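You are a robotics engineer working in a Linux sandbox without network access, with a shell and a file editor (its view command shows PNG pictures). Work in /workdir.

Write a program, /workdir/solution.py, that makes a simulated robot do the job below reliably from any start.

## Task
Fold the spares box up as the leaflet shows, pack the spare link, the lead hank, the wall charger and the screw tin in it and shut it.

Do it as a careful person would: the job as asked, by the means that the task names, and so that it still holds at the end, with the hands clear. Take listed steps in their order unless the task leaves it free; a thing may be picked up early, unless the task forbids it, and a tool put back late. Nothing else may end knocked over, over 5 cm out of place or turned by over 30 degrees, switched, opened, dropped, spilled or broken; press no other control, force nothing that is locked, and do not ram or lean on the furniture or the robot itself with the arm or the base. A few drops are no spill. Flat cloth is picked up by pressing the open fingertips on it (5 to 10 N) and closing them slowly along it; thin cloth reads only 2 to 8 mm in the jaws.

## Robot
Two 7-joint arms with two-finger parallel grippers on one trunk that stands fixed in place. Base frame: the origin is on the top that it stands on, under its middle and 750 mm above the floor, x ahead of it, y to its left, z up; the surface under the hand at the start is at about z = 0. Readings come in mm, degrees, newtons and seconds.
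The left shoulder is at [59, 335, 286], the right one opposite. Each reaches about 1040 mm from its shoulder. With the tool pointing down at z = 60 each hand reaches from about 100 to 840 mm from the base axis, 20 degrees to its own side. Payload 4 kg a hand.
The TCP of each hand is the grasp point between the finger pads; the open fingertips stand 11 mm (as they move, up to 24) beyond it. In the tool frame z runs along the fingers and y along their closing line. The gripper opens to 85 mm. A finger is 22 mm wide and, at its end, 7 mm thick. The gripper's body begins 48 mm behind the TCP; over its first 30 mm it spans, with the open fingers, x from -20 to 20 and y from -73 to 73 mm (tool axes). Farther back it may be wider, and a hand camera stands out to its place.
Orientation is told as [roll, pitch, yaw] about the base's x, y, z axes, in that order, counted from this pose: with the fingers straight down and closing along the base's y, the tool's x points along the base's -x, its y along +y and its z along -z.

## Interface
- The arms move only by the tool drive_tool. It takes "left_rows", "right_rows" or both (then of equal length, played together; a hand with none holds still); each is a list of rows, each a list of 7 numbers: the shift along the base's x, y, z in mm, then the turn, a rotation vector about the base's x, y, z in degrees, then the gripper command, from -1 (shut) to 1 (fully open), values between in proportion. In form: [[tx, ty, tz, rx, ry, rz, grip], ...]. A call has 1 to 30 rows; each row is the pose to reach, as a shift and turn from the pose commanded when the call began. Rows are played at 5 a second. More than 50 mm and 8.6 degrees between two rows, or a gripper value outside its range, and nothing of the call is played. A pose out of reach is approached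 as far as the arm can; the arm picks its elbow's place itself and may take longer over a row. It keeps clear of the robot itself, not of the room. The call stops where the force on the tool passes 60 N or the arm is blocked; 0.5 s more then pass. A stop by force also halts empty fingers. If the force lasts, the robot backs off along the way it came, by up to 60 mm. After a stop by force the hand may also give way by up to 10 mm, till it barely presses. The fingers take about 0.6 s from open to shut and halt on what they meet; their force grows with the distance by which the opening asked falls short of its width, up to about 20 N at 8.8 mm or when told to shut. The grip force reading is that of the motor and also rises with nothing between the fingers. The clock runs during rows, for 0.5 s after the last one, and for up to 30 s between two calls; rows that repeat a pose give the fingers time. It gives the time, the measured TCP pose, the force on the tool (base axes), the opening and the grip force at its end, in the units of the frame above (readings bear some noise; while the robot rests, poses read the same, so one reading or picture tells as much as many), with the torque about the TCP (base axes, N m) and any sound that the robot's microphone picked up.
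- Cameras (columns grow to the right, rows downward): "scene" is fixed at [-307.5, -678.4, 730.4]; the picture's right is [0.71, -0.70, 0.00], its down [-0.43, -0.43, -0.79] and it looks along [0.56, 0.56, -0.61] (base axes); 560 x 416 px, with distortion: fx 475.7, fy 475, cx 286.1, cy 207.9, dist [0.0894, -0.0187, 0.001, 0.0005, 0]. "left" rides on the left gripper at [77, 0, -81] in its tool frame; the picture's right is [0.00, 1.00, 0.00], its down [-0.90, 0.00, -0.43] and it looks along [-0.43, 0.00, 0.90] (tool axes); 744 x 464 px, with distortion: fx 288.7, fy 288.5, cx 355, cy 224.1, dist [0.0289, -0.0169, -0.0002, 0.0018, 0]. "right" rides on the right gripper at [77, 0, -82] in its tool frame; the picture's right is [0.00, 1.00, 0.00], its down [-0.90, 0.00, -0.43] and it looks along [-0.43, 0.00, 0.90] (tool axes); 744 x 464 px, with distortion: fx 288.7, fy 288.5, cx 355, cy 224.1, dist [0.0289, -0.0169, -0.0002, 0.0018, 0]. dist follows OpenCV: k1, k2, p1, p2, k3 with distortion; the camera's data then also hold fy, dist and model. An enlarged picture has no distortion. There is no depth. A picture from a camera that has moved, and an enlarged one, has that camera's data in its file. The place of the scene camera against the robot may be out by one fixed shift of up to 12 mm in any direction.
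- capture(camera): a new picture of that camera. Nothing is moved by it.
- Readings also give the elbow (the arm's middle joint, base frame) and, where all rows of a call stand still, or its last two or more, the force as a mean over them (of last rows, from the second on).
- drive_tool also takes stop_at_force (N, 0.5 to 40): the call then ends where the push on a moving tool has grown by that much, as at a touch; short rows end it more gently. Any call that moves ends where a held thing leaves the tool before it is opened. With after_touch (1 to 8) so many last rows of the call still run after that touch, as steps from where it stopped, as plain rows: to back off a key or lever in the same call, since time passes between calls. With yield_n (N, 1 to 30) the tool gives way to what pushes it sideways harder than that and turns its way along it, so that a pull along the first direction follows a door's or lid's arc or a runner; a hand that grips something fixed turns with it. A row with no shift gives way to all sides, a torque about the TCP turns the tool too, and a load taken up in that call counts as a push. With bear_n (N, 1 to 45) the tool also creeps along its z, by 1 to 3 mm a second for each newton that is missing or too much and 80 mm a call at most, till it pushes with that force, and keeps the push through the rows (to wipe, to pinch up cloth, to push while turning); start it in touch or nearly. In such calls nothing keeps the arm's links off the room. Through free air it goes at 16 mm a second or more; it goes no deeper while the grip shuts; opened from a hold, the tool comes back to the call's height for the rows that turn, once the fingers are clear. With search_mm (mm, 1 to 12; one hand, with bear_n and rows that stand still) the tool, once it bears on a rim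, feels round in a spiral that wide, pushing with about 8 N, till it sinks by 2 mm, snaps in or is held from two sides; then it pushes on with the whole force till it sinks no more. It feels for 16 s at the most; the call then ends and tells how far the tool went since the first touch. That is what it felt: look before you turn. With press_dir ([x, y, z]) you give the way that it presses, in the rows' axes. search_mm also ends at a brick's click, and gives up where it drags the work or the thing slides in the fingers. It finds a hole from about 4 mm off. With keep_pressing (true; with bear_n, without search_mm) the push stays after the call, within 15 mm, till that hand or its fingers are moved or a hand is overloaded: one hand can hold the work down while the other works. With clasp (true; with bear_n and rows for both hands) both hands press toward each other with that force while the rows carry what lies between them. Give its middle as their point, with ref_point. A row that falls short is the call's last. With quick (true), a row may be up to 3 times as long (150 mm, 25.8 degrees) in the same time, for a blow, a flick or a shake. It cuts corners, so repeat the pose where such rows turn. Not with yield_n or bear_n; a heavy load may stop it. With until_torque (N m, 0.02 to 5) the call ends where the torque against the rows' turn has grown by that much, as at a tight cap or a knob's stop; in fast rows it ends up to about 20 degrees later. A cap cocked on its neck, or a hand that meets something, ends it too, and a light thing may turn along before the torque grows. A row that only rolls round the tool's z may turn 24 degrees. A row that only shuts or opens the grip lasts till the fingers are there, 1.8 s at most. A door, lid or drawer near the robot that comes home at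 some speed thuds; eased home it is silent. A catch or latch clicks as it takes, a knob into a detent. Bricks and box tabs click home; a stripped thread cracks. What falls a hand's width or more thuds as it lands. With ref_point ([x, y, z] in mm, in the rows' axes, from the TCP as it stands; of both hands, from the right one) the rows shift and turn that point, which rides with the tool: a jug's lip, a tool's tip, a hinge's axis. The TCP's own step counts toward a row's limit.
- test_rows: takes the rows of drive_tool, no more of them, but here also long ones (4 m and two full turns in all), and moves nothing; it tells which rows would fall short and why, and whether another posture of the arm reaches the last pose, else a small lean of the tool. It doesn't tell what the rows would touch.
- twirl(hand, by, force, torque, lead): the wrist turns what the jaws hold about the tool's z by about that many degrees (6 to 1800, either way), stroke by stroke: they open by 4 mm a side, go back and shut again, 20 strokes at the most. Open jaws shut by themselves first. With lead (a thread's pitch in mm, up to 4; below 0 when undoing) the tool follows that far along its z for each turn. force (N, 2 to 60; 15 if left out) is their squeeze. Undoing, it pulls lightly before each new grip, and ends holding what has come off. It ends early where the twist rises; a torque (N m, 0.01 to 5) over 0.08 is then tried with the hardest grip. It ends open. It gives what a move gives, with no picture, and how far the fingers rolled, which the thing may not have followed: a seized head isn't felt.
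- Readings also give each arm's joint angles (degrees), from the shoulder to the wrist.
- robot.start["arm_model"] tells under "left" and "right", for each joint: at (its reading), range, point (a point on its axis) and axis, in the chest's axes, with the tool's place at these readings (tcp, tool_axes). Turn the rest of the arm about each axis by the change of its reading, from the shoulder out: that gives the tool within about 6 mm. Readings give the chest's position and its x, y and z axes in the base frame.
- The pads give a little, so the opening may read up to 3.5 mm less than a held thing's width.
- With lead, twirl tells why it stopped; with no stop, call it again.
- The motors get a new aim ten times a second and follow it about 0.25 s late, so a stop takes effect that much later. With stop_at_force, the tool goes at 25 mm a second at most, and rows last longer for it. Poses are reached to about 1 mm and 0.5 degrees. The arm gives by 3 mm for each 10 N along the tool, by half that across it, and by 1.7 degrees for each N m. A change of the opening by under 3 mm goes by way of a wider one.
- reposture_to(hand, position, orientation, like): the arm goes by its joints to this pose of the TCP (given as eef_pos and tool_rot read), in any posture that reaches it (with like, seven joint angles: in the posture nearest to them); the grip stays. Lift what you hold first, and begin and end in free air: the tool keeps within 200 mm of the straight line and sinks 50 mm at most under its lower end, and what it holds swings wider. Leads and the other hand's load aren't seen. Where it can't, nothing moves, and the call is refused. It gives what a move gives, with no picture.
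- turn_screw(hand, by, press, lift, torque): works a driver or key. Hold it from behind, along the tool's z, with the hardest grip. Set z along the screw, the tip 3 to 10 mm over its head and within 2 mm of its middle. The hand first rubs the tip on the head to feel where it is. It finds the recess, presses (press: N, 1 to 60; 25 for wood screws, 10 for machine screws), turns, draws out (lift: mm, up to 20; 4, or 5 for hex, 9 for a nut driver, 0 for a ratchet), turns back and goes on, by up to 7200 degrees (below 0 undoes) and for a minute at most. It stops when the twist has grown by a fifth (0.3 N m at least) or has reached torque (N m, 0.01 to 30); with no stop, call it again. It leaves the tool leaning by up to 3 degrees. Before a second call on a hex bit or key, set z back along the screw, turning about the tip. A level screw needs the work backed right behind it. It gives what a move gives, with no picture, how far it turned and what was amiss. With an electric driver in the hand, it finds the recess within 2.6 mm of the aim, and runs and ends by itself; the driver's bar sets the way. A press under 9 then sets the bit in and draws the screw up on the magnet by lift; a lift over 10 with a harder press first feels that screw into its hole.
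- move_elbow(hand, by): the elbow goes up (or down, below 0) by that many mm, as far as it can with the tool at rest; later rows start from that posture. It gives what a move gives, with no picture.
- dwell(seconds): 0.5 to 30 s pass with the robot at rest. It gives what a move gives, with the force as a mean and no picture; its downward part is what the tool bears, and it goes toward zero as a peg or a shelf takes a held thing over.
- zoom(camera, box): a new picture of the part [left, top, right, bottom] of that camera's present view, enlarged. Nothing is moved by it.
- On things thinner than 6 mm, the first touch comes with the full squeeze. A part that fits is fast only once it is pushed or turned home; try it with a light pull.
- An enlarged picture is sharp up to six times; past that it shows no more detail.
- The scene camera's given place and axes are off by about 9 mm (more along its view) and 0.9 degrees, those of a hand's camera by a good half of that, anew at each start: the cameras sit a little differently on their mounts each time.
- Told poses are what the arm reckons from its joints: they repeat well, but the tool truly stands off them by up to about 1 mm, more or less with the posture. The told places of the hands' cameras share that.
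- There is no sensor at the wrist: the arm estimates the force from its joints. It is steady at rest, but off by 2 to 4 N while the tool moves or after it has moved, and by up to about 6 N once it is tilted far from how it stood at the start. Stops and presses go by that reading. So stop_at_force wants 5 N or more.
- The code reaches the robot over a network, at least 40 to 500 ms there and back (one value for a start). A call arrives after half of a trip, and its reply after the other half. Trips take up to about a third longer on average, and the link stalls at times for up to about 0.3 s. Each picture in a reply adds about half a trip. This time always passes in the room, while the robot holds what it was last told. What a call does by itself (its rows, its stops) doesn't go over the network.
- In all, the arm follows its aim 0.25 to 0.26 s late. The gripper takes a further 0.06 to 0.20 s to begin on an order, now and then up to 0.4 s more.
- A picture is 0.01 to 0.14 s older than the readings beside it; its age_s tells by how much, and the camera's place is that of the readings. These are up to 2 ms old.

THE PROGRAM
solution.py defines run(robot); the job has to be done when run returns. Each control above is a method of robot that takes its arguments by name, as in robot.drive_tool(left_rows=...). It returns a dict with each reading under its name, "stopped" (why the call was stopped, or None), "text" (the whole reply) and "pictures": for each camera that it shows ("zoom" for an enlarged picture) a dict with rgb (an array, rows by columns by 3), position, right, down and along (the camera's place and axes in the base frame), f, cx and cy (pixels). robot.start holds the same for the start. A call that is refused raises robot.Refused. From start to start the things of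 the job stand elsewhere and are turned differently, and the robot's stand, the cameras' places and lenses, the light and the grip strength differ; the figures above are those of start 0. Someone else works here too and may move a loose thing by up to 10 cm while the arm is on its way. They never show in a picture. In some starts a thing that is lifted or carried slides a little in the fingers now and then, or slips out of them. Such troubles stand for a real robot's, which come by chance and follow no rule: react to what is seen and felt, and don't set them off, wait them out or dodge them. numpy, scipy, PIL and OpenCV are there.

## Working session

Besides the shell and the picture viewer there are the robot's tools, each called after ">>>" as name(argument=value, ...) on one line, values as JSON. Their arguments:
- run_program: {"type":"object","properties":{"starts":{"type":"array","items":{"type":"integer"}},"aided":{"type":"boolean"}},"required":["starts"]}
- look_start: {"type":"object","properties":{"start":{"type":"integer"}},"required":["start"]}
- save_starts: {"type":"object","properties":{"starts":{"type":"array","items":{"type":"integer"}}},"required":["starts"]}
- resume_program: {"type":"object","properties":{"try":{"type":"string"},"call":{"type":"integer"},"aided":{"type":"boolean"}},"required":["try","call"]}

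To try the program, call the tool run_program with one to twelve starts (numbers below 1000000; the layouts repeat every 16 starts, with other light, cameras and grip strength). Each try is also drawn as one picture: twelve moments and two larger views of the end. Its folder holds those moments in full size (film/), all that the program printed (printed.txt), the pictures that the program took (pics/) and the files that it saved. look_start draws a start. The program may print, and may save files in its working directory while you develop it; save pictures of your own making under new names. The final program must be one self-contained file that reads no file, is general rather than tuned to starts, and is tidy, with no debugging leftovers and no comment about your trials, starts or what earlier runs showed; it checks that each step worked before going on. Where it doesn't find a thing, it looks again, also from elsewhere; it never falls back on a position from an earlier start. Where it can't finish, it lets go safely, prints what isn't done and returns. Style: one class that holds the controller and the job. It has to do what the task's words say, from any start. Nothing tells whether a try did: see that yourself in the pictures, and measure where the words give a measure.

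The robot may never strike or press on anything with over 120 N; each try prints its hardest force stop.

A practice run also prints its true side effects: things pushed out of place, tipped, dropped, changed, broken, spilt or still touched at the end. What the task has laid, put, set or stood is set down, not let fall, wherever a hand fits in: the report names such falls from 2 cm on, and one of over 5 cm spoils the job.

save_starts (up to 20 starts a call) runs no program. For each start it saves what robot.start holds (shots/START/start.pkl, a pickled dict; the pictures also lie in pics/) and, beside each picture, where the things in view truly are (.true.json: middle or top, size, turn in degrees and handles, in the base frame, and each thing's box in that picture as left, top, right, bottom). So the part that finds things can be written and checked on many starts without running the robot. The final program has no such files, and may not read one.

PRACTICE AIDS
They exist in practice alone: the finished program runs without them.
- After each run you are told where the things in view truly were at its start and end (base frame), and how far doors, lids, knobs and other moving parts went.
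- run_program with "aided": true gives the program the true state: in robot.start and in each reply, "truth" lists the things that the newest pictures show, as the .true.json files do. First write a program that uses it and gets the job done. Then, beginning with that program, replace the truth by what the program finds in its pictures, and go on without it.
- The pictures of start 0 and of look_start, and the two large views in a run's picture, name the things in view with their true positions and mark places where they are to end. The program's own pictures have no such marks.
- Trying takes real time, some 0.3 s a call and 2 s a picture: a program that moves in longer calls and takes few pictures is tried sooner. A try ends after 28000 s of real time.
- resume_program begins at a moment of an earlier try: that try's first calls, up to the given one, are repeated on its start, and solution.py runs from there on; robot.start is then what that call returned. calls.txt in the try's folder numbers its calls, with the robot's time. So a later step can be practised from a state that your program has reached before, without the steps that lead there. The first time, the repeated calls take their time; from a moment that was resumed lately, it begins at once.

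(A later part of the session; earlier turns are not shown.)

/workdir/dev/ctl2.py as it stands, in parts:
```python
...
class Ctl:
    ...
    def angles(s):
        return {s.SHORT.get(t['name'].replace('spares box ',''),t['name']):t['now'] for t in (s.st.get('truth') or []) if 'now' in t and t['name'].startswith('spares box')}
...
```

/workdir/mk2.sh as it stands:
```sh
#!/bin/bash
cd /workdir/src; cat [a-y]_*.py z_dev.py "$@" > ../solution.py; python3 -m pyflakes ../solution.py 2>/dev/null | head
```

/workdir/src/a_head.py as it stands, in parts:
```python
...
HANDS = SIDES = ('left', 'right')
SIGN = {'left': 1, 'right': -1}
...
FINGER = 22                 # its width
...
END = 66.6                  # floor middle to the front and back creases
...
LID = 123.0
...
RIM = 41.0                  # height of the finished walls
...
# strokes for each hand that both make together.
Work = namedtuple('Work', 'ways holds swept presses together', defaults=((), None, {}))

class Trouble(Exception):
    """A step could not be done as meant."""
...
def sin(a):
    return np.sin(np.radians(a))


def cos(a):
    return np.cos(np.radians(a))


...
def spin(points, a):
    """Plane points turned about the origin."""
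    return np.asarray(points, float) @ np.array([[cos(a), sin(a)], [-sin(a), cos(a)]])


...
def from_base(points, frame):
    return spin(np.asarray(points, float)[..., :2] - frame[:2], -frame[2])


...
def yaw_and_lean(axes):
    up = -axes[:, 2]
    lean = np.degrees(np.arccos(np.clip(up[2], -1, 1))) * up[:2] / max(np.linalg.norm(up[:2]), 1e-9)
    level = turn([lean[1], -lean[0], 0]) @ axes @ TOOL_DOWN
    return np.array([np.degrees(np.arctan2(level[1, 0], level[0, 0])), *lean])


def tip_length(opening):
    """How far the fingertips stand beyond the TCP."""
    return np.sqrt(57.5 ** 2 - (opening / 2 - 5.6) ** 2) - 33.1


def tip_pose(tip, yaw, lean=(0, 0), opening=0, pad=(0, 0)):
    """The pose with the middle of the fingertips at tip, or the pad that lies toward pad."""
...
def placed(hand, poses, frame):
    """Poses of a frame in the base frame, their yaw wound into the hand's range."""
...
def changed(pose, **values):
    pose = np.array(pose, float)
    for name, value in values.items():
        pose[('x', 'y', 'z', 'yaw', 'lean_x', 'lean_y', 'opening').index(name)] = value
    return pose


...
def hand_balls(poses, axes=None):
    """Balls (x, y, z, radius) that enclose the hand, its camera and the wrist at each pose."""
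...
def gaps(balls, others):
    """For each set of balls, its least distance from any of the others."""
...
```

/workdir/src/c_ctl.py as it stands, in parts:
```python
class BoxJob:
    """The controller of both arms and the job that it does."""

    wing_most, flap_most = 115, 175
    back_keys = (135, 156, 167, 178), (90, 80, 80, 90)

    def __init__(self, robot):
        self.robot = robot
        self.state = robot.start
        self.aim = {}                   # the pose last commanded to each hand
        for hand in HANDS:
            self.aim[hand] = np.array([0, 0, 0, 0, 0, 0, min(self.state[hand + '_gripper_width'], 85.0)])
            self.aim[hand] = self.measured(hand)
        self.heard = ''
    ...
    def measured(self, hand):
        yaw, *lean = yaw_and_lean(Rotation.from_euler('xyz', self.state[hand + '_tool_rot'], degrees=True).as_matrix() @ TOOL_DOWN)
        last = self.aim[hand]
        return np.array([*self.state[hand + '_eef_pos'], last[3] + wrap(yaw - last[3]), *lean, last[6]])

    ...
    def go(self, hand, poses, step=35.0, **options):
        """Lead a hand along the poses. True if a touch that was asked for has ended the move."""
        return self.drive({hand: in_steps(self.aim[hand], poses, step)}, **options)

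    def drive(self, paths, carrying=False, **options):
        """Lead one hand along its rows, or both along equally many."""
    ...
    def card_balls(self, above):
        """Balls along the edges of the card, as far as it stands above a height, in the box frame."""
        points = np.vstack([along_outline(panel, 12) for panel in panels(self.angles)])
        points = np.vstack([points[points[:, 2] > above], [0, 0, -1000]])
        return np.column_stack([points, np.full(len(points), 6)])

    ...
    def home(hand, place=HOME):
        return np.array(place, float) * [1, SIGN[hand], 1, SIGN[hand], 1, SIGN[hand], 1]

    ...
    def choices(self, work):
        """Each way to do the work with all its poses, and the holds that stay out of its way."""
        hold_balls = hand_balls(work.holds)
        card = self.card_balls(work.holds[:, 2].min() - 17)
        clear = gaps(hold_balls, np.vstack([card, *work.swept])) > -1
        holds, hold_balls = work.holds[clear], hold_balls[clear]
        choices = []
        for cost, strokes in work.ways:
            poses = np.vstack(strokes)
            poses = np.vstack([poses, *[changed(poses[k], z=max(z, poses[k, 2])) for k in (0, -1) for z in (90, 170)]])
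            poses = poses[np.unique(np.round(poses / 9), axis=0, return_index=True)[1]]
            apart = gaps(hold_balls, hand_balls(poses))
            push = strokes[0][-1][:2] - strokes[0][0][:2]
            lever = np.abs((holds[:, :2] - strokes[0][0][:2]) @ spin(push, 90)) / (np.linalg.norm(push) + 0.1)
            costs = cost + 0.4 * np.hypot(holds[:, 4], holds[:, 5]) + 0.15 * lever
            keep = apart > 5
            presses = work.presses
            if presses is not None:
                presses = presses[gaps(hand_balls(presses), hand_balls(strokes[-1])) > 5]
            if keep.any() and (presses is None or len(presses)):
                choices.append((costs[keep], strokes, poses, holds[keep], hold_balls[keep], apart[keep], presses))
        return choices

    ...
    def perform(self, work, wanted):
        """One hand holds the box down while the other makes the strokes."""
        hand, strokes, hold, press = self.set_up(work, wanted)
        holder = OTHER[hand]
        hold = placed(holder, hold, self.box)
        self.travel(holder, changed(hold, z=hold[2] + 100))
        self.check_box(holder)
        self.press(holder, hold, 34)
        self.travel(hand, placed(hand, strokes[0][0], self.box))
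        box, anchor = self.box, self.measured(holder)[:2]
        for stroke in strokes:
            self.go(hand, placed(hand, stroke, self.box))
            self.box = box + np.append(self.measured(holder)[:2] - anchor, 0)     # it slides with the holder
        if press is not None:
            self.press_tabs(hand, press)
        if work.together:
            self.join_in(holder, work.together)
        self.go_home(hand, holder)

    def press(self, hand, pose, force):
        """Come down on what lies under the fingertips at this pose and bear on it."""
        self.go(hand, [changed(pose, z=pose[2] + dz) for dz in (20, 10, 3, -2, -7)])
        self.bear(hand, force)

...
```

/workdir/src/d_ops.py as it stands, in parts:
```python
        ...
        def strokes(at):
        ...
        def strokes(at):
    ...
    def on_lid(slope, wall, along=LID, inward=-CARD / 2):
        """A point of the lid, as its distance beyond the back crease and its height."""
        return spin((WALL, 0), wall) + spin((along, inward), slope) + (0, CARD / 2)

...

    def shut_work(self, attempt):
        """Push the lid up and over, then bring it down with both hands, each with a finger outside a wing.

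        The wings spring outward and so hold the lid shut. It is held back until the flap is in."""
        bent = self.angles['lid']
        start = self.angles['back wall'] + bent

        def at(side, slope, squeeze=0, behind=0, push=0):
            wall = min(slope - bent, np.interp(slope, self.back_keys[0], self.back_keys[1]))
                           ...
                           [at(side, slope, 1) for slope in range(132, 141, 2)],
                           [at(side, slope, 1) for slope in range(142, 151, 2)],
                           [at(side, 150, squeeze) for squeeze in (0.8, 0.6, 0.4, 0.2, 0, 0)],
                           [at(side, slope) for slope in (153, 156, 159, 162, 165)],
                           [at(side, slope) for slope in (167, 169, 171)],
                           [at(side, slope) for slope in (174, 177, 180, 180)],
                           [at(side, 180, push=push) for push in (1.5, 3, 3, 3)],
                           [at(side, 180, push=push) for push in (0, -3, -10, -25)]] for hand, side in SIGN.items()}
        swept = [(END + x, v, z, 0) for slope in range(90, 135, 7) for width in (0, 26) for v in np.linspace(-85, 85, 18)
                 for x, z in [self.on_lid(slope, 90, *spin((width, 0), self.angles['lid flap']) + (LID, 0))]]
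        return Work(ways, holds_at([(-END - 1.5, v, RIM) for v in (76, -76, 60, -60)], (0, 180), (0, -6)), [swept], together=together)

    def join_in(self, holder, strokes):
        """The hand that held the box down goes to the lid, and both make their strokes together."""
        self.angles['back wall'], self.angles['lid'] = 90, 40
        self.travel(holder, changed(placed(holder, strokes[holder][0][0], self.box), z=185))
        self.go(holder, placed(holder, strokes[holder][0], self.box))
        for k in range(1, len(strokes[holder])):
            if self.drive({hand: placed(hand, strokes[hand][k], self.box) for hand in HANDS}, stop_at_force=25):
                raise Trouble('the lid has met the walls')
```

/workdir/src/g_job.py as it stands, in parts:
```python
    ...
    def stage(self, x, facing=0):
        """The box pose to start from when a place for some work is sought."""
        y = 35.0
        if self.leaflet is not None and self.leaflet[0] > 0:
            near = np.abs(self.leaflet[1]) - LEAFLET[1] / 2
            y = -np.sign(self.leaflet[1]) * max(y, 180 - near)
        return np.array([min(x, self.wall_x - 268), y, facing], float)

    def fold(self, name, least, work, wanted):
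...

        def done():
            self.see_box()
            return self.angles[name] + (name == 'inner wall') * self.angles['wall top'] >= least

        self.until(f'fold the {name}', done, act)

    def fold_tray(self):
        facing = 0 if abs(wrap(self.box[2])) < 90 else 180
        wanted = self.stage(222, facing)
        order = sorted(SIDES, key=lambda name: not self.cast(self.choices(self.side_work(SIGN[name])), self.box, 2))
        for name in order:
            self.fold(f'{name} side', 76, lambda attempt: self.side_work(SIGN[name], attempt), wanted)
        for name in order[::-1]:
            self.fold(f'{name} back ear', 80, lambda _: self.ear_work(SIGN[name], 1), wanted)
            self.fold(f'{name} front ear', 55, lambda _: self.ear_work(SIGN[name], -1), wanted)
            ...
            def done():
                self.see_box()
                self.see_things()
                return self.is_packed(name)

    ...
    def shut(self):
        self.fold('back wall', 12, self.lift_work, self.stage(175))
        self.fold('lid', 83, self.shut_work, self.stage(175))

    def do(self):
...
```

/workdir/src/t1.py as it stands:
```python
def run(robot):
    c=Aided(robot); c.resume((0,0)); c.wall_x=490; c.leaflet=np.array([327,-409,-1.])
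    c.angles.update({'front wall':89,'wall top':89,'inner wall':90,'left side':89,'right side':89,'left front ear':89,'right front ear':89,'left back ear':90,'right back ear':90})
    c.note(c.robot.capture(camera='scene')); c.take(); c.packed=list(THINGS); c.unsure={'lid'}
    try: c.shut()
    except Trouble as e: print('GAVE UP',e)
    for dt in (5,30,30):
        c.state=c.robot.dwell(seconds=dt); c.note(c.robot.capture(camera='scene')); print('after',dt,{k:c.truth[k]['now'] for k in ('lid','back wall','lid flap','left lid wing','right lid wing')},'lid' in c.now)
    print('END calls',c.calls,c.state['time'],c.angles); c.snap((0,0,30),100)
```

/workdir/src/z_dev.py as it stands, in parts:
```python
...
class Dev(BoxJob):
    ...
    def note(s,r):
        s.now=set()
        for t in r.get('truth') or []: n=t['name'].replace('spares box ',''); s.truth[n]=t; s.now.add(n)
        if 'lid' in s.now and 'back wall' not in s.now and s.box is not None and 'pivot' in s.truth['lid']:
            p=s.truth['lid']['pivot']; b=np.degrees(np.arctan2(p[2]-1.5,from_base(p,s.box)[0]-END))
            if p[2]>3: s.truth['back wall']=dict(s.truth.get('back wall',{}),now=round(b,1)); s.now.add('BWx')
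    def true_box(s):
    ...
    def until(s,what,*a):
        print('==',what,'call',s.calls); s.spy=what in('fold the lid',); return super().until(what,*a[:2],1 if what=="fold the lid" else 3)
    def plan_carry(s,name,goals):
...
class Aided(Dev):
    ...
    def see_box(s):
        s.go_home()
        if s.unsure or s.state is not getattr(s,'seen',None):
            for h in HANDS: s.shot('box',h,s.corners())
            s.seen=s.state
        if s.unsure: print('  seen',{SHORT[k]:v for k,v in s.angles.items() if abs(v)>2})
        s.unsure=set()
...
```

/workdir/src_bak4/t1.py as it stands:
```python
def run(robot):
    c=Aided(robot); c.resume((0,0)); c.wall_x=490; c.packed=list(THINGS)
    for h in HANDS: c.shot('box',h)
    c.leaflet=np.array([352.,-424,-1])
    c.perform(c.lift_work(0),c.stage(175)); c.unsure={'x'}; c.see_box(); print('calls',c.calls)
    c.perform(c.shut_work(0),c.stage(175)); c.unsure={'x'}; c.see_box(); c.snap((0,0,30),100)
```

```bash
cd /workdir; python3 - <<'E'
import re
p='src/d_ops.py'; s=open(p).read()
a=s.index("        swept = [(END + x, v, z, 0) for slope in range(90, 135, 7)")
s=s[:a]+'''        swept = [(END + x, v, z, 0) for slope in range(90, 135, 7) for width in (0, 26) for v in np.linspace(-85, 85, 18)
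                 for x, z in [self.on_lid(slope, 90, *spin((width, 0), self.angles['lid flap']) + (LID, 0))]]
        holds = [tip_pose([-END - 1.5, v, RIM], 0, (lean, 0)) for v in (76, -76, 60, -60) for lean in (0, -6)]
        return Work(ways, np.array(holds), [swept], together=together)

    def join_in(self, holder, strokes):
        """The hand that held the box down goes to the lid, and both make their strokes together."""
        hold, first = self.aim[holder], placed(holder, strokes[holder][0], self.box)
        self.go(holder, [changed(hold, z=hold[2] + dz) for dz in (5, 10, 15, 20)])
        self.go(holder, [changed(hold, x=hold[0] - 8, z=90), changed(hold, x=hold[0] - 8, z=185)])
        self.go(holder, [changed(first[0], z=185)])
        self.go(holder, first)
        for k in range(1, len(strokes[holder])):
            if self.drive({hand: placed(hand, strokes[hand][k], self.box) for hand in HANDS}, stop_at_force=25):
                raise Trouble('the lid has met the walls')
'''
open(p,'w').write(s)
E
cat /tmp/chk.py; ./mk2.sh t1.py; python3 /tmp/chk.py
```

```text
import sys; sys.path.insert(0,'/workdir')
from fake import *
np.set_printoptions(suppress=True,precision=1,linewidth=200)
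for n in (6,1,3):
    c=Fake(n); c.angles.update({'front wall':89,'wall top':89,'inner wall':90,'left side':89,'right side':89,'left front ear':89,'right front ear':89,'left back ear':90,'right back ear':90,'back wall':22,'lid':0,'lid flap':90,'left lid wing':55,'right lid wing':55})
    c.box=np.array([152,27,3.9]); c.things={}; c.packed=list(THINGS)
    w=c.shut_work(0)
    if n==6:
        P=np.vstack([*w.ways[0][1],*w.together['left']])
        for p in P[::3]:
            ax=tool_axes(p); tips=[p[:3]+ax@[e,s*p[6]/2,tip_length(p[6])] for s in(-1,1) for e in (11,-11)]
            print(p,'|',*np.array(sorted(tips,key=lambda t:t[1])))
        print('max step',np.abs(np.diff(P,axis=0)).max(0))
    c.go_home(); c.perform(w,c.stage(175)); print(c.box,c.worst.get('arms'))
[243.4  78.8  28.5   0.   -0.   -0.   63.5] | [232.4  47.   10.4] [254.4  47.   10.4] [232.4 110.5  10.4] [254.4 110.5  10.4]
[214.5  78.8  54.9   0.   -0.   -0.   63.5] | [203.5  47.   36.8] [225.5  47.   36.8] [203.5 110.5  36.8] [225.5 110.5  36.8]
[187.   78.8  91.8   0.   -0.   -0.   63.5] | [176.   47.   73.7] [198.   47.   73.7] [176.  110.5  73.7] [198.  110.5  73.7]
[151.7  78.8 120.3   0.   -0.   -0.   63.5] | [140.7  47.  102.2] [162.7  47.  102.2] [140.7 110.5 102.2] [162.7 110.5 102.2]
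[111.3  78.1 139.3   1.7   3.9  -2.9  63.5] | [100.   47.  120.3] [121.9  47.7 118.9] [ 98.1 110.4 123.7] [120.1 111.1 122.2]
[ 72.6  78.1 145.8   7.3  11.3  -5.5  63.5] | [ 62.   47.  126.4] [ 83.5  50.  122.4] [ 54.7 109.6 133.9] [ 76.1 112.6 129.9]
[ 47.6  79.4 140.3  14.5  18.2  -3.4  63.5] | [ 39.1  47.  122. ] [ 59.4  52.7 115.7] [ 24.5 108.2 130.6] [ 44.8 113.9 124.2]
[ 24.2  81.3 127.4  19.5  21.2   2.2  63.5] | [ 18.1  47.  111.7] [ 37.4  54.2 104. ] [ -2.1 107.  117.2] [ 17.2 114.2 109.4]
[ 17.6  81.7 121.9  19.6  20.7   3.8  63.5] | [ 11.8  47.  107.1] [31.1 54.1 99.3] [ -8.8 107.  110.7] [ 10.5 114.1 102.9]
[ 16.8  77.9 123.6  24.8  19.3   6.   53.6] | [ 11.8  47.  107.1] [30.5 55.8 99.6] [-10.3  95.8 109.5] [  8.4 104.6 102. ]
[ 15.9  75.5 124.6  29.6  17.8   7.7  47. ] | [ 11.8  47.  107.1] [29.8 57.4 99.8] [-11.1  88.  108.8] [  6.9  98.4 101.5]
[ 10.6  75.8 120.4  29.3  15.4   8.6  47. ] | [  7.2  47.  103.1] [25.5 57.3 96.5] [-15.7  88.  103.2] [ 2.5 98.3 96.5]
[  4.8  76.2 113.3  28.8  11.8   9.8  47. ] | [ 2.5 47.  96.5] [21.2 57.1 90.8] [-20.4  88.   94.2] [-1.7 98.1 88.5]
[  0.1  76.6 105.4  28.1   8.3  11.   47. ] | [-1.2 47.  89.2] [17.8 56.9 84.5] [-23.7  88.   84.5] [-4.6 97.9 79.8]
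[-1.5 78.  99.2 25.3  7.9 11.1 50.3] | [-3.3 47.  84. ] [16.3 55.9 79.5] [-25.1  91.9  78.2] [ -5.6 100.9  73.7]
[-0.3 81.4 98.  20.  10.2  8.  60.2] | [-3.3 47.  84. ] [17.  54.2 79.3] [-24.2 103.3  79.8] [ -3.9 110.5  75.1]
[ 0.9 82.4 93.2 15.  11.2  6.7 63.5] | [-4.6 47.  79.9] [16.2 52.4 75.1] [-21.4 108.1  76. ] [ -0.7 113.5  71.2]
[ 3.1 80.3 81.4  4.4 12.8  2.9 63.5] | [-9.1 47.  67.2] [12.3 48.6 62.3] [-14.2 110.3  65.2] [  7.2 111.8  60.2]
[ 1.8 78.8 73.1  0.  13.  -0.  63.5] | [-13.   47.   57.9] [ 8.5 47.  53. ] [-13.  110.5  57.9] [  8.5 110.5  53. ]
[-4.6 78.8 64.5  0.  13.  -0.  63.5] | [-19.4  47.   49.4] [ 2.  47.  44.4] [-19.4 110.5  49.4] [  2.  110.5  44.4]
[-5.6 78.8 59.6  0.  13.  -0.  63.5] | [-20.4  47.   44.4] [ 1.  47.  39.5] [-20.4 110.5  44.4] [  1.  110.5  39.5]
[-5.6 78.8 58.1  0.  13.  -0.  63.5] | [-20.4  47.   42.9] [ 1. 47. 38.] [-20.4 110.5  42.9] [  1.  110.5  38. ]
[-5.6 78.8 71.1  0.  13.  -0.  63.5] | [-20.4  47.   55.9] [ 1. 47. 51.] [-20.4 110.5  55.9] [  1.  110.5  51. ]
max step [16.   1.3 15.   3.6  2.5  2.2  3.3]
    move [152.   27.    3.9] -> [175.  15.   0.]
    cast right [243.4 -78.8  28.5   0.    0.    0.   63.5] [-70.6  60.   65.    0.   -6.    0.    0. ] None 0.2s
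[175.  15.   0.] (158, '', 'right', array([169., -64.,  86.,   0.,  13.,   0.,  64.]), array([ 33.,  29., -30., 127.,   5.,  34., 115.]))Traceback (most recent call last):
  File "/tmp/chk.py", line 14, in <module>
    c.go_home(); c.perform(w,c.stage(175)); print(c.box,c.worst.get('arms'))
                 ~~~~~~~~~^^^^^^^^^^^^^^^^
  File "/workdir/solution.py", line 597, in perform
    hand, strokes, hold, press = self.set_up(work, wanted)
                                 ~~~~~~~~~~~^^^^^^^^^^^^^^
  File "/workdir/fake.py", line 79, in set_up
    t=time.time(); c=super().set_up(work,wanted); s.say('cast',c[0],c[1][0][0],c[2],c[3],'%.1fs'%(time.time()-t)); return c
                     ~~~~~~~~~~~~~~^^^^^^^^^^^^^
  File "/workdir/solution.py", line 589, in set_up
    self.move_box(self.stage_for(cast_at, wanted))
                  ~~~~~~~~~~~~~~^^^^^^^^^^^^^^^^^
  File "/workdir/solution.py", line 576, in stage_for
    raise Trouble('there is no room to work on the box')
solution.Trouble: there is no room to work on the box
```

>>> resume_program(try="runs/067_start6", call=433, aided=true)

```text
start 6: the program ran to its end; ended at 1150 s after 91 calls; force stops 0; side effects: none; picture: runs/072_start6/film.png
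truly, at the start (base frame, mm): spares box middle [188.0, -25.0, 2.0], turned -79.0 degrees; spare link middle [23.0, 146.0, 8.0], turned 6.0 degrees; spares box inside top [189.0, -24.0, 3.0], turned -79.0 degrees; lead hank middle [211.0, 175.0, 11.0], turned 20.0 degrees; wall charger middle [30.0, -238.0, 11.0], turned -109.0 degrees; screw tin middle [181.0, -270.0, 9.0], turned -112.0 degrees; box leaflet middle [327.0, -409.0, 133.0], turned -91.0 degrees; spares box lid middle [351.0, 6.0, 2.0], turned to -0.0 degrees (shut 90.0, open 0.0); spares box left lid wing middle [334.0, 111.0, 2.0], turned to 0.0 degrees (shut 90.0, open 0.0); spares box lid flap middle [426.0, 20.0, 2.0], turned to 0.0 degrees (shut 90.0, open 0.0); spares box back wall middle [272.0, -9.0, 2.0], turned to -0.0 degrees (shut 90.0, open 0.0); spares box left back ear middle [250.0, 104.0, 2.0], turned to 0.0 degrees (shut 90.0, open 0.0); spares box right back ear middle [293.0, -122.0, 2.0], turned to 0.0 degrees (shut 90.0, open 0.0); spares box right lid wing middle [373.0, -98.0, 2.0], turned to 0.0 degrees (shut 90.0, open 0.0); spares box right side middle [209.0, -138.0, 2.0], turned to 0.0 degrees (shut 90.0, open 0.0); spares box left side middle [166.0, 89.0, 2.0], turned to 0.0 degrees (shut 90.0, open 0.0)
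truly, at the end (base frame, mm): spares box middle [166.0, 20.0, 2.0], turned -90.0 degrees; spare link middle [201.0, -5.0, 11.0], turned -90.0 degrees; spares box inside top [167.0, 20.0, 3.0], turned -90.0 degrees; lead hank middle [167.0, 73.0, 14.0], turned 0.0 degrees; wall charger middle [152.0, -31.0, 14.0], turned 90.0 degrees; screw tin middle [151.0, 23.0, 12.0], turned -120.0 degrees; spares box right lid wing middle [170.0, -73.0, 54.0], turned to 86.2 degrees (shut 90.0, open 0.0); spares box lid middle [178.0, 20.0, 66.0], turned to 68.0 degrees (shut 90.0, open 0.0); spares box lid flap middle [116.0, 20.0, 78.0], turned to 89.5 degrees (shut 90.0, open 0.0); spares box left side middle [166.0, 117.0, 21.0], turned to 88.7 degrees (shut 90.0, open 0.0); spares box left back ear middle [229.0, 95.0, 21.0], turned to 90.0 degrees (shut 90.0, open 0.0); spares box right side middle [165.0, -77.0, 21.0], turned to 89.1 degrees (shut 90.0, open 0.0); spares box right back ear middle [229.0, -55.0, 21.0], turned to 90.2 degrees (shut 90.0, open 0.0); box leaflet middle [327.0, -409.0, 133.0], turned -91.0 degrees; spares box wall top middle [102.0, 20.0, 40.0], turned to 86.8 degrees (shut 90.0, open 0.0); spares box back wall middle [233.0, 20.0, 21.0], turned to 87.0 degrees (shut 90.0, open 0.0)
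truly, parts that move: spares box lid turns from 90 (shut) to 0 (open) degrees: -0 at the start, -0 to 74.8 on the way, 68 at the end; spares box left lid wing turns from 90 (shut) to 0 (open) degrees: 0 at the start, 0 to 99.1 on the way, 85.8 at the end; spares box lid flap turns from 90 (shut) to 0 (open) degrees: 0 at the start, 0 to 89.6 on the way, 89.5 at the end; spares box back wall turns from 90 (shut) to 0 (open) degrees: -0 at the start, -0 to 90.7 on the way, 87 at the end; spares box left back ear turns from 90 (shut) to 0 (open) degrees: 0 at the start, 0 to 96.5 on the way, 90 at the end; spares box right back ear turns from 90 (shut) to 0 (open) degrees: 0 at the start, 0 to 96.5 on the way, 90.2 at the end; spares box right lid wing turns from 90 (shut) to 0 (open) degrees: 0 at the start, 0 to 96.8 on the way, 86.2 at the end; spares box right side turns from 90 (shut) to 0 (open) degrees: 0 at the start, 0 to 89.3 on the way, 89.1 at the end
```

```bash
cd /workdir; grep -v swing runs/072_start6/log.txt | sed -n '/cast/,$p' | tail -42 | cut -c1-220; ls runs/072_start6/pics | grep zoom.png | tr '\n' ' '
```

```text
  cast right start [241.6 -78.8  32.9   0.    0.    0.   63.5] hold [-70.6  60.   65.    0.   -6.    0.    0. ] press None box [175.   15.7   0. ] cpu 0.3
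1031 l p(-71,60,64) e(-0,0,6) F(-2,3,19) w0 g16   >> 
1032 l p(-71,60,64) e(-0,0,11) F(-1,5,34) w0 g16   >> 
1037 r p(242,-78,33) e(-0,0,0) F(1,-2,1) w64 g0   >> 
1043 r p(18,-82,122) e(0,-0,-0) F(1,-1,2) w64 g1   >> BW=92 lid=38
1044 l p(-70,60,73) e(-0,-0,-0) F(-1,2,-1) w0 g21   >>  box[172.9  14.8  -0.7]
1046 l p(-78,61,185) e(-0,1,-0) F(-1,1,-0) w0 g21   >> 
1048 l p(24,82,185) e(1,-0,0) F(-2,0,0) w63 g0   >> 
1050 l p(19,82,122) e(1,0,0) F(1,1,-1) w64 g1   >> 
1052 l p(16,78,125) F(-3,5,1) r p(16,-78,124) F(-2,-7,1)  [] >> BW=91 WL=98 WR=95 lid=36 [167.6  15.3  -0.3]
1054 l p(4,79,113) F(-2,5,2) r p(4,-78,114) F(-2,-6,4)  [] >> BW=98 lid=48 [169.   15.7  -0.6]
1057 l p(-3,79,99) F(-2,5,2) r p(-2,-79,100) F(1,-7,4)  [] >> BW=93 WL=99 lid=58 [172.   15.3   0. ]
1059 l p(0,83,98) F(1,-0,-0) r p(1,-83,97) F(0,-1,1)  [] >> BW=95 WL=86 WR=86 lid=56 [171.7  15.3  -0.3]
1061 l p(4,80,78) F(-3,1,0) r p(5,-80,78) F(-0,-1,2)  [] >> lid=72 [171.7  15.3  -0.3]
1063 l p(3,77,74) F(2,0,6) r p(2,-77,74) F(4,-2,7)  [] >> BW=96 lid=75 [170.3  15.3  -0.3]
1066 l p(1,72,69) F(5,-8,17) r p(0,-70,68) F(7,8,17)  [] >> BW=98 eLB=96 eRB=96 [170.   15.3  -0.6]
1068 l p(-3,76,61) F(0,-3,4) r p(-5,-77,60) F(1,2,7)  [] >> BW=101 [167.7  19.7  -0.3]
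1071 l p(-5,79,86) F(-0,1,-1) r p(-6,-79,87) F(-2,-2,1)  [] >> BW=102 eLB=90 eRB=90 lid=70 [166.   19.7   0. ]
1074 r p(-6,-79,140) e(0,-0,0) F(-0,0,-1) w0 g20   >> BW=89 box[165.9  19.7   0. ]
1079 l p(-6,79,141) e(-0,-0,1) F(-3,2,-2) w0 g18   >> lid=68
  seen {'h1': 89.2, 'h2': 86.8, 'h3': 92.1, 'BW': np.float64(87.4), 'lid': 68.0, 'flap': 89.5, 'SL': 88.7, 'eLF': 89.4, 'eLB': 90.0, 'WL': 85.8, 'SR': 89.1, 'eRF': 89.5, 'eRB': 90.2, 'WR': 86.2}
GAVE UP could not fold the lid
after 5 {'lid': 68.0, 'back wall': np.float64(87.4), 'lid flap': 89.5, 'left lid wing': 85.8, 'right lid wing': 86.2} True
after 30 {'lid': 68.0, 'back wall': np.float64(87.4), 'lid flap': 89.5, 'left lid wing': 85.8, 'right lid wing': 86.2} True
after 30 {'lid': 68.0, 'back wall': np.float64(87.4), 'lid flap': 89.5, 'left lid wing': 85.8, 'right lid wing': 86.2} True
END calls 89 1149.8 {'front wall': 89.2, 'wall top': 86.8, 'inner wall': 92.1, 'back wall': np.float64(87.4), 'lid': 68.0, 'lid flap': 89.5, 'left side': 88.7, 'left front ear': 89.4, 'left back ear': 90.0, 'left lid win
486_zoom.png 488_zoom.png 489_zoom.png 506_zoom.png 507_zoom.png 530_zoom.png 534_zoom.png 538_zoom.png 542_zoom.png 546_zoom.png 550_zoom.png 554_zoom.png 558_zoom.png 562_zoom.png 568_zoom.png 569_zoom.png 577_zoom.png 
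```

```bash
cd /workdir; python3 - <<'E'
p='src/d_ops.py'; s=open(p).read()
a=s.index("    def shut_work(self, attempt):")
s=s[:a]+'''    def tuck_work(self):
        """Push the lid up and over, then bring it down with both hands, each with a finger outside a wing.

        The wings spring outward against the sides, and that is what holds the lid down."""
        bent = self.angles['lid']
        start = self.angles['back wall'] + bent

        def at(side, slope, squeeze=0, behind=0, above=0):
            wall = min(slope - bent, 90)
            x, z = self.on_lid(slope, wall, 87) if slope > 90 else self.on_lid(slope, wall) - (0, np.interp(slope, (30, 90), (50, 36)))
            along, inward = np.array([[cos(slope), 0, sin(slope)], [-sin(slope), 0, cos(slope)]])
            reach = np.interp(slope, (70, 120, 152, 168), (0, 1, 1, 0))
            jaw = reach * (16 * along + (13.5 + 3 * squeeze) * inward) + [0, side * (60 - 19 * squeeze), 0]   # from pad to pad
            opening = 63.5 - 16.5 * squeeze
            tilt = np.interp(slope, (70, 120, 130, 148), (0, 22, 22, 13))
            across = side * jaw / np.linalg.norm(jaw)
            wide = np.cross(across, [-sin(tilt), 0, -cos(tilt)])
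            axes = np.column_stack([wide, across, np.cross(wide, across)])
            axes /= np.linalg.norm(axes, axis=0)
            ahead, back = np.array([[edge, -side * opening / 2, tip_length(opening)] for edge in (11, -11)]) @ axes.T
            tcp = [END + x + behind, side * 47, max(z, 4) + above] - ahead - inward * max((back - ahead) @ inward, 0)
            return np.array([*tcp, *yaw_and_lean(axes), opening])

        ways = [(0, [[at(side, start, behind=16), *[at(side, slope) for slope in np.linspace(start, 130, 22)]]]) for side in (1, -1)]
        together = {hand: [[at(side, 130, behind=6, above=6), at(side, 130)],
                           [at(side, 130, squeeze) for squeeze in (0.2, 0.4, 0.6, 0.8, 1, 1, 1)],
                           [at(side, slope, 1) for slope in range(132, 153, 2)],
                           [at(side, 152, squeeze) for squeeze in (0.8, 0.6, 0.4, 0.2, 0, 0)],
                           [at(side, slope) for slope in (155, 158, 161, 164, 164)],
                           [at(side, 164, above=above) for above in (2, 4, 7, 10, 14, 18, 24, 40)]] for hand, side in SIGN.items()}
        swept = [(END + x, v, z, 0) for slope in range(90, 135, 7) for width in (0, 26) for v in np.linspace(-85, 85, 18)
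                 for x, z in [self.on_lid(slope, 90, *spin((width, 0), self.angles['lid flap']) + (LID, 0))]]
        holds = [tip_pose([-END - 1.5, v, RIM], 0, (lean, 0)) for v in (76, -76, 60, -60) for lean in (0, -6)]
        return Work(ways, np.array(holds), [swept], together=together)

    def join_in(self, holder, strokes):
        """The hand that held the box down goes to the lid, and both make their strokes together."""
        first = placed(holder, strokes[holder][0], self.box)
        self.let_go(holder)
        self.go(holder, [changed(self.aim[holder], z=185), changed(first[0], z=185), *first])
        for k in range(1, len(strokes[holder])):
            if self.drive({hand: placed(hand, strokes[hand][k], self.box) for hand in HANDS}, stop_at_force=25):
                raise Trouble('the wings have met the sides')

    def close_work(self):
        """Press the lid home. The flap slides down the fingers that hold the front wall, and so gets behind it."""
        start = self.angles['back wall'] + self.angles['lid']
        ways = []
        for v, yaw in itertools.product((50, -50, 30, -30), (0, 180)):
            def at(slope, above=0, wall=90):
                x, z = self.on_lid(slope, wall, 74)
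                return tip_pose([END + x - FINGER / 2, v, z + above], yaw)

            ways.append((0.05 * (50 - abs(v)), [
                [at(min(start, 170), 14), *map(at, np.linspace(min(start, 170), 173, 9))],
                [*map(at, (175, 177, 179)), *[at(180, -push, 93) for push in (1, 2.5, 2.5, 2.5)]],
                [at(180, above, 93) for above in (-1, 1, 3, 6, 20)]]))
        holds = [tip_pose([-END, v, RIM], yaw) for v in (60, -60, 70, -70) for yaw in (0, 180)]
        return Work(ways, np.array(holds), None, alone=2)
'''
open(p,'w').write(s)

p='src/a_head.py'; s=open(p).read()
s=s.replace("Work = namedtuple('Work', 'ways holds swept presses together', defaults=((), None, {}))","Work = namedtuple('Work', 'ways holds swept presses together alone', defaults=((), None, {}, 0))")
open(p,'w').write(s)

p='src/c_ctl.py'; s=open(p).read()
s=s.replace("    back_keys = (135, 156, 167, 178), (90, 80, 80, 90)\n","")
s=s.replace('''        hold_balls = hand_balls(work.holds)
        card = self.card_balls(work.holds[:, 2].min() - 17)
        clear = gaps(hold_balls, np.vstack([card, *work.swept])) > -1
        holds, hold_balls = work.holds[clear], hold_balls[clear]
''','''        holds = work.holds
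        if work.swept is not None:
            card = self.card_balls(holds[:, 2].min() - 17)
            holds = holds[gaps(hand_balls(holds), np.vstack([card, *work.swept])) > -1]
        hold_balls = hand_balls(holds)
''')
s=s.replace('''        for stroke in strokes:
            self.go(hand, placed(hand, stroke, self.box))
            self.box = box + np.append(self.measured(holder)[:2] - anchor, 0)     # it slides with the holder
''','''        held = len(strokes) - work.alone
        for stroke in strokes[:held]:
            self.go(hand, placed(hand, stroke, self.box))
            self.box = box + np.append(self.measured(holder)[:2] - anchor, 0)     # it slides with the holder
        if work.alone:
            self.let_go(holder)
        for stroke in strokes[held:]:
            self.go(hand, placed(hand, stroke, self.box))
''')
s=s.replace('''    def press(self, hand, pose, force):''','''    def let_go(self, holder):
        """Take the hand that bears on the front wall off it, and away from the lid."""
        hold = self.aim[holder]
        top = self.measured(holder)[2]
        self.go(holder, [*[changed(hold, z=z) for z in np.linspace(hold[2], top + 2, 4)[1:]],
                         changed(hold, x=hold[0] - 8, z=top + 5), changed(hold, x=hold[0] - 8, z=top + 25)])

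    def press(self, hand, pose, force):''')
open(p,'w').write(s)

p='src/g_job.py'; s=open(p).read()
s=s.replace('''        self.fold('back wall', 12, self.lift_work, self.stage(175))
        self.fold('lid', 83, self.shut_work, self.stage(175))
''','''        def done():
            self.see_box()
            return self.angles['back wall'] > 83 and self.angles['back wall'] + self.angles['lid'] > 176

        def act(_):
            try:
                tucked = self.angles['back wall'] + self.angles['lid'] > 140
                self.perform(self.close_work() if tucked else self.tuck_work(), self.stage(175))
            finally:
                self.unsure.add('lid')

        self.fold('back wall', 12, self.lift_work, self.stage(175))
        self.until('shut the lid', done, act, 7)
''')
open(p,'w').write(s)
p='src/z_dev.py'; s=open(p).read()
s=s.replace('''s.spy=what in('fold the lid',); return super().until(what,*a[:2],1 if what=="fold the lid" else 3)''','''s.spy=what in('shut the lid',); return super().until(what,*a[:2],3)''')
s=s.replace('''p=s.truth['lid']['pivot']; b=np.degrees(np.arctan2(p[2]-1.5,from_base(p,s.box)[0]-END))''','''p=s.truth['lid']['pivot']; B=s.true_box(); b=np.degrees(np.arctan2(p[2]-1.5,from_base(p,s.box if B is None else B)[0]-END))''')
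open(p,'w').write(s)
E
./mk2.sh t1.py; cat fake.py
```

```text
import sys,json,glob,pickle,time,builtins,traceback
sys.path.insert(0,'/workdir')
import solution as S
from solution import *
print=builtins.print
S.print=builtins.print
from dev.arm import fk,track,LIM
POSE=json.load(open('/workdir/dev/true_pose.json'))
def layout(n):
    T={}
    for f in glob.glob(f'/workdir/shots/{n}/pics/*.true.json'):
        d=json.load(open(f)); d=d if isinstance(d,list) else d.get('things',d)
        for t in d: T[t['name']]=t
    th={k:np.array([*T[k]['centre'][:2],T[k]['yaw']],float) for k in THINGS if k in T}
    guess={0:('screw tin',(130,-215,0)),4:('screw tin',(150,-230,0)),7:('screw tin',(150,-220,0)),11:('screw tin',(200,-215,0)),14:('spare link',(200,-220,170))}
    if n in guess: th[guess[n][0]]=np.array(guess[n][1],float)
    if n==4: th['wall charger']=np.array([40,-200,-80.])
    t=T.get('box leaflet'); lf=np.array([*t['centre'][:2],t['yaw']+90.]) if t else np.array([-200,400,0.])
    return np.array(POSE[str(n)]),th,lf
def elbow(hand,pose):
    s=np.array([59,335*SIGN[hand],286.]); w=wrists(pose); d=np.linalg.norm(w-s); e=(w-s)/d
    a=(421**2-315**2+d*d)/(2*d); h=np.sqrt(max(421**2-a*a,0)); up=np.array([0,0.3*SIGN[hand],1.]); up-=up@e*e
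    return s+a*e+h*up/np.linalg.norm(up)
def links(hand,q):
    pt=fk(hand,q)[3]; return np.vstack([np.linspace(pt[1],pt[3],10),np.linspace(pt[3],pt[5],9)[1:]])
class R:
    Refused=KeyError
    def reposture_to(s,hand,position,orientation,like):
        c=s.c; q=track(hand,like,[c.target]*2)[-1][0]; q0=np.array(c.state[hand+'_joint angles']); c.nset+=1; c.calls+=1
        path=np.array([fk(hand,q0+(q-q0)*t)[0] for t in np.linspace(0,1,12)]); a,b=path[0],path[-1]
        t=np.clip((path-a)@(b-a)/max((b-a)@(b-a),1),0,1); dev=np.linalg.norm(path-a-t[:,None]*(b-a),axis=1).max(); sink=min(a[2],b[2])-path[:,2].min()
        o=links(OTHER[hand],c.state[OTHER[hand]+'_joint angles']); arms=min(np.linalg.norm(links(hand,q0+(q-q0)*t)[:,None]-o,axis=2).min() for t in np.linspace(0,1,8))
        for k,v in (('dev',-dev),('sink',-sink),('arms',arms),('lim',np.minimum(q-LIM[:,0],LIM[:,1]-q)[[0,1,2,4,5,6]].min())):
            if v<c.worst.get(k,(1e9,))[0]: c.worst[k]=(round(v),c.stepname,hand,c.aim[hand].round(),c.target.round(),q0.round(),q.round())
        c.state[hand+'_joint angles']=q; c.state[hand+'_elbow']=links(hand,q)[9]; c.state['stopped']=None; return c.state
    def __init__(s,n): s.start=pickle.load(open(f'/workdir/shots/{n}/start.pkl','rb'))
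EFFECT={'side':82,'lid wing':58,'lid flap':89,'back ear':90,'front ear':88,'inner wall':80,'back wall':19}
class Fake(BoxJob):
    def __init__(s,n,verbose=True):
        super().__init__(R(n)); s.state=dict(s.state); s.box,s.things,s.leaflet=layout(n); s.rows_n=0; s.calls=0; s.v=verbose; s.ev=[]; s.width=3; s.robot.c=s; s.worst={}; s.stepname=''; s.nset=0
        if abs(wrap(s.box[2]))<90: s.wall_x=490
        else: s.edge_x=337
    def say(s,*a):
        if s.v: print('   ',*a)
    def measured(s,hand): return s.aim[hand].copy() if hasattr(s,'box') else super().measured(hand)
    def go(s,hand,poses,step=35.,carrying=False,**o):
        p=in_steps(s.aim[hand],poses,step); s.rows_n+=len(p); s.calls+=(len(p)+19)//20; s.aim[hand]=p[-1]
        tr=track(hand,s.state[hand+'_joint angles'],p); q=tr[-1][0]; s.state[hand+'_joint angles']=q
        o=links(OTHER[hand],s.state[OTHER[hand]+'_joint angles'])
        for (qq,err),pose in zip(tr,p):
            L=links(hand,qq); m=np.minimum(qq-LIM[:,0],LIM[:,1]-qq); m[3]+=10
            for k,v in (('err',-err),('lim',m.min()),('post',np.hypot(L[:,0],L[:,1]).min()),('arms',np.linalg.norm(L[:,None]-o,axis=2).min()),('elbow z',L[9,2]),('j2',qq[1])):
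                if v<s.worst.get(k,(1e9,))[0]: s.worst[k]=(round(v),s.stepname,hand,pose.round(),qq.round())
        s.state[hand+'_elbow']=links(hand,q)[9]; s.state[hand+'_gripper_width']=max(p[-1,6],s.width); s.heard+=' click click'
        return False
    def drive(s,paths,**o):
        for h,p in paths.items(): s.go(h,p)
        return False
    def travel(s,hand,goal):
        try: super().travel(hand,goal)
        except Trouble:
            s.say('NO WAY',hand,s.aim[hand],goal,'other',s.aim[OTHER[hand]],s.room(hand,goal)); raise
    def swing(s,hand,pose): s.target=pose; return super().swing(hand,pose)
    def survey(s):
        s.go_home()
    def see_box(s): s.go_home()
    def check_box(s,h): pass
    def see_things(s): pass
    def see_thing(s,name,hand): s.width=THINGS[name][0][1]
    def move_box(s,goal,*a):
        s.width=3; s.say('move',s.box,'->',goal); b=s.box.copy(); super().move_box(goal,*a)
        if not np.allclose(b,s.box): s.ev.append('move')
    def press_tabs(s,*a): s.state[a[0]+'_gripper_width']=9; super().press_tabs(*a)
    def drag_box(s,goal): s.ev.append('drag'); super().drag_box(goal)
    def plan_carry(s,name,goals):
        t=time.time(); s.stepname=name; p=super().plan_carry(name,goals); s.ev.append(name.split()[1])
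        s.say('carry',name,s.things[name],len(goals),p and (p[0],p[1][0],p[1][-1]),'%.1fs'%(time.time()-t)); return p
    def set_up(s,work,wanted):
        t=time.time(); c=super().set_up(work,wanted); s.say('cast',c[0],c[1][0][0],c[2],c[3],'%.1fs'%(time.time()-t)); return c
    def fold(s,name,least,work,wanted):
        s.say('==',name); s.stepname=name
        if name=='front wall':
            for k in SIDES: s.move_box(s.box,[k])
            s.width=9
        s.perform(work(0),wanted)
        for k,v in EFFECT.items():
            if name.endswith(k): s.angles[name]=v
        if name.endswith('side'):
            for e in ('front','back'): s.angles[name.replace('side',e+' ear')]=-43
        if name=='front wall': s.angles.update({'front wall':89,'wall top':86,'inner wall':93,'left side':89,'right side':89,'left front ear':89,'right front ear':89})
        if name in('inner wall','front wall'): s.box=s.box+[*spin([7,0],s.box[2]),0]
        if name=='lid flap': s.box=s.box+[-5,0,0]
    def until(s,what,done,act,tries=4):
        for k in range(3):
            act(0)
            if done(): return
        raise Trouble(what)
if __name__=='__main__':
    ns=[int(a) for a in sys.argv[1:] if a.isdigit()]
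    for n in ns:
        c=Fake(n,'v' in sys.argv); t=time.time()
        try: c.do(); r='ok'
        except Trouble as e: r='TROUBLE %s'%e
        print(n,r,'calls',c.calls,'rows',c.rows_n,'cpu %.0f'%(time.time()-t),c.box,c.ev,'settles',c.nset,flush=True)
        for k,v in c.worst.items():
            if v[0]<dict(err=-1,lim=5,post=50,arms=112,dev=-180,sink=-30,j2=-15).get(k,450): print('      ',k,*v,flush=True)
```

>>> resume_program(try="runs/067_start6", call=433, aided=true)

```text
start 6: the program ran to its end; ended at 1174 s after 95 calls; force stops 0; side effects: none; picture: runs/073_start6/film.png
truly, at the start (base frame, mm): spares box middle [188.0, -25.0, 2.0], turned -79.0 degrees; spare link middle [23.0, 146.0, 8.0], turned 6.0 degrees; spares box inside top [189.0, -24.0, 3.0], turned -79.0 degrees; lead hank middle [211.0, 175.0, 11.0], turned 20.0 degrees; wall charger middle [30.0, -238.0, 11.0], turned -109.0 degrees; screw tin middle [181.0, -270.0, 9.0], turned -112.0 degrees; box leaflet middle [327.0, -409.0, 133.0], turned -91.0 degrees; spares box lid middle [351.0, 6.0, 2.0], turned to -0.0 degrees (shut 90.0, open 0.0); spares box left lid wing middle [334.0, 111.0, 2.0], turned to 0.0 degrees (shut 90.0, open 0.0); spares box lid flap middle [426.0, 20.0, 2.0], turned to 0.0 degrees (shut 90.0, open 0.0); spares box back wall middle [272.0, -9.0, 2.0], turned to -0.0 degrees (shut 90.0, open 0.0); spares box left back ear middle [250.0, 104.0, 2.0], turned to 0.0 degrees (shut 90.0, open 0.0); spares box right back ear middle [293.0, -122.0, 2.0], turned to 0.0 degrees (shut 90.0, open 0.0); spares box right lid wing middle [373.0, -98.0, 2.0], turned to 0.0 degrees (shut 90.0, open 0.0); spares box right side middle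 [209.0, -138.0, 2.0], turned to 0.0 degrees (shut 90.0, open 0.0); spares box left side middle [166.0, 89.0, 2.0], turned to 0.0 degrees (shut 90.0, open 0.0)
truly, at the end (base frame, mm): spares box middle [169.0, 15.0, 2.0], turned -99.0 degrees; spares box inside top [170.0, 14.0, 3.0], turned -99.0 degrees; lead hank middle [177.0, 67.0, 14.0], turned -8.0 degrees; wall charger middle [148.0, -33.0, 14.0], turned 82.0 degrees; screw tin middle [155.0, 20.0, 12.0], turned -129.0 degrees; spares box left lid wing middle [185.0, 106.0, 25.0], turned to 86.8 degrees (shut 90.0, open 0.0); spares box left side middle [183.0, 110.0, 21.0], turned to 88.9 degrees (shut 90.0, open 0.0); spares box right lid wing middle [157.0, -77.0, 25.0], turned to 86.8 degrees (shut 90.0, open 0.0); spares box right side middle [154.0, -81.0, 21.0], turned to 88.9 degrees (shut 90.0, open 0.0); spares box lid middle [173.0, 14.0, 39.0], turned to 90.1 degrees (shut 90.0, open 0.0); box leaflet middle [327.0, -409.0, 133.0], turned -91.0 degrees; spares box wall top middle [106.0, 24.0, 40.0], turned to 87.6 degrees (shut 90.0, open 0.0); spares box right front ear middle [95.0, -49.0, 21.0], turned to 89.5 degrees (shut 90.0, open 0.0); spares box back wall middle [234.0, 5.0, 21.0], turned to 90.7 degrees (shut 90.0, open 0.0); spares box lid flap middle [113.0, 23.0, 23.0], turned to 90.4 degrees (shut 90.0, open 0.0); spares box inner wall middle [110.0, 23.0, 21.0], turned to 91.3 degrees (shut 90.0, open 0.0)
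truly, parts that move: spares box lid turns from 90 (shut) to 0 (open) degrees: -0 at the start, -0 to 90.1 on the way, 90.1 at the end; spares box left lid wing turns from 90 (shut) to 0 (open) degrees: 0 at the start, 0 to 99.9 on the way, 86.8 at the end; spares box lid flap turns from 90 (shut) to 0 (open) degrees: 0 at the start, 0 to 97 on the way, 90.4 at the end; spares box back wall turns from 90 (shut) to 0 (open) degrees: -0 at the start, -0 to 90.7 on the way, 90.7 at the end; spares box left back ear turns from 90 (shut) to 0 (open) degrees: 0 at the start, 0 to 90.1 on the way, 90.1 at the end; spares box right back ear turns from 90 (shut) to 0 (open) degrees: 0 at the start, 0 to 90.1 on the way, 90.1 at the end; spares box right lid wing turns from 90 (shut) to 0 (open) degrees: 0 at the start, 0 to 95.2 on the way, 86.8 at the end; spares box right side turns from 90 (shut) to 0 (open) degrees: 0 at the start, 0 to 89.3 on the way, 88.9 at the end
```

```bash
cd /workdir; grep -v swing runs/073_start6/log.txt | sed -n '/shut the lid/,$p' | tail -52 | cut -c1-220
```

```text
== shut the lid call 3
  move box [152.3  27.3   3.9] -> [175.  15.  -8.]
1009 l p(35,-100,151) e(-0,-0,0) F(1,0,1) w36 g0   >> BW=22 SL=89 SR=89 WL=59 WR=58 eLB=90 eLF=89 eRB=90 flap=89 h1=89 h2=87 h3=92 box[152.4  27.3   3.9]
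1010 l p(35,-100,51) e(0,-0,-0) F(-0,0,-0) w36 g0   >> eRF=90
1012 l p(35,-97,51) e(0,-0,0) F(-1,0,0) w3 g21   >> 
1014 l p(36,-116,51) e(0,-0,0) F(-2,1,-0) w3 g21   >>  box[175.   15.1  -7.8]
1016 l p(35,-99,51) e(0,0,0) F(-2,1,-2) w36 g0   >> 
1018 l p(35,-99,140) e(0,1,0) F(0,3,-1) w0 g21   >> 
  cast right start [241.6 -78.8  32.9   0.    0.    0.   63.5] hold [-70.6  60.   65.    0.   -6.    0.    0. ] press None box [175.3  15.3  -8. ] cpu 0.4
1030 l p(-71,60,64) e(-0,0,6) F(-2,3,19) w0 g16   >> 
1031 l p(-71,60,64) e(0,0,11) F(-2,5,34) w0 g16   >> 
1038 r p(241,-79,33) e(-0,-0,0) F(-1,-2,1) w64 g0   >> 
1044 r p(17,-82,122) e(-0,-0,1) F(1,-0,1) w64 g0   >> BW=91 lid=38
1046 l p(-78,59,89) e(-0,-0,0) F(-1,-0,-1) w0 g21   >>  box[173.5  14.   -8.7]
1049 l p(18,82,122) e(1,0,0) F(0,0,0) w64 g0   >> 
1051 l p(16,78,125) F(1,6,1) r p(15,-79,124) F(0,-8,-2)  [] >> WL=98 WR=95 lid=37 [169.1  16.1  -8.9]
1055 l p(-9,79,97) F(-0,5,1) r p(-9,-80,97) F(-1,-6,1)  [] >> WL=100 lid=60 [169.7  16.   -8.7]
1057 l p(-6,83,95) F(-2,0,0) r p(-6,-82,95) F(1,-1,3)  [] >> BW=90 WL=86 WR=86 lid=59 [169.   15.   -8.4]
1059 l p(-5,81,79) F(-0,2,1) r p(-4,-80,79) F(-2,-1,3)  [] >> BW=91 lid=72 [169.   15.   -8.4]
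1063 l p(-4,80,119) F(-2,1,-2) r p(-4,-80,119) F(0,-2,-1)  [] >> BW=88 lid=61 [169.   15.   -8.4]
1065 r p(-5,-80,140) e(-0,0,-0) F(-1,-1,2) w0 g21   >>  box[169.   15.   -8.4]
1070 l p(-4,81,140) e(0,0,0) F(-3,2,-2) w0 g20   >> 
  seen {'h1': 89.2, 'h2': 86.8, 'h3': 92.1, 'BW': np.float64(88.3), 'lid': 61.1, 'flap': 89.5, 'SL': 88.7, 'eLF': 89.4, 'eLB': 90.0, 'WL': 85.7, 'SR': 89.2, 'eRF': 89.5, 'eRB': 90.1, 'WR': 86.1}
  cast right start [ -7.3 -50.  116.6   0.    0.    0.    0. ] hold [-66.6  60.   65.1   0.    0.    0.    0. ] press None box [169.   15.   -8.4] cpu 0.0
1079 l p(-66,60,65) e(1,0,7) F(-1,3,20) w0 g16   >> 
1080 l p(-66,60,64) e(1,0,11) F(0,5,31) w0 g16   >> 
1086 r p(-8,-50,117) e(-1,-0,1) F(-0,-2,2) w0 g16   >> 
1088 r p(-16,-50,76) e(1,-0,2) F(4,-2,6) w0 g16   >> flap=97 h2=89 lid=86
1090 l p(-74,59,89) e(-0,-0,-0) F(-0,1,-2) w0 g21   >> flap=92
1093 r p(-20,-50,64) e(1,0,2) F(1,-2,5) w0 g15   >> BW=91 lid=90
1094 r p(-21,-50,86) e(-0,0,0) F(-0,-2,1) w0 g22   >> 
1096 r p(-20,-50,140) e(-0,-0,-0) F(0,-1,-2) w0 g21   >> 
1102 l p(-74,59,140) e(-1,-0,-0) F(-2,-0,-1) w0 g20   >> 
  seen {'h1': 89.2, 'h2': 87.6, 'h3': 91.3, 'BW': np.float64(90.8), 'lid': 90.1, 'flap': 90.4, 'SL': 88.9, 'eLF': 89.5, 'eLB': 90.1, 'WL': 86.8, 'SR': 88.9, 'eRF': 89.5, 'eRB': 90.1, 'WR': 86.8}
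after 5 {'lid': 90.1, 'back wall': np.float64(90.8), 'lid flap': 90.4, 'left lid wing': 86.8, 'right lid wing': 86.8} True
after 30 {'lid': 90.1, 'back wall': np.float64(90.8), 'lid flap': 90.4, 'left lid wing': 86.8, 'right lid wing': 86.8} True
after 30 {'lid': 90.1, 'back wall': np.float64(90.8), 'lid flap': 90.4, 'left lid wing': 86.8, 'right lid wing': 86.8} True
END calls 93 1172.8 {'front wall': 89.2, 'wall top': 87.6, 'inner wall': 91.3, 'back wall': np.float64(90.8), 'lid': 90.1, 'lid flap': 90.4, 'left side': 88.9, 'left front ear': 89.5, 'left back ear': 90.1, 'left lid win
```

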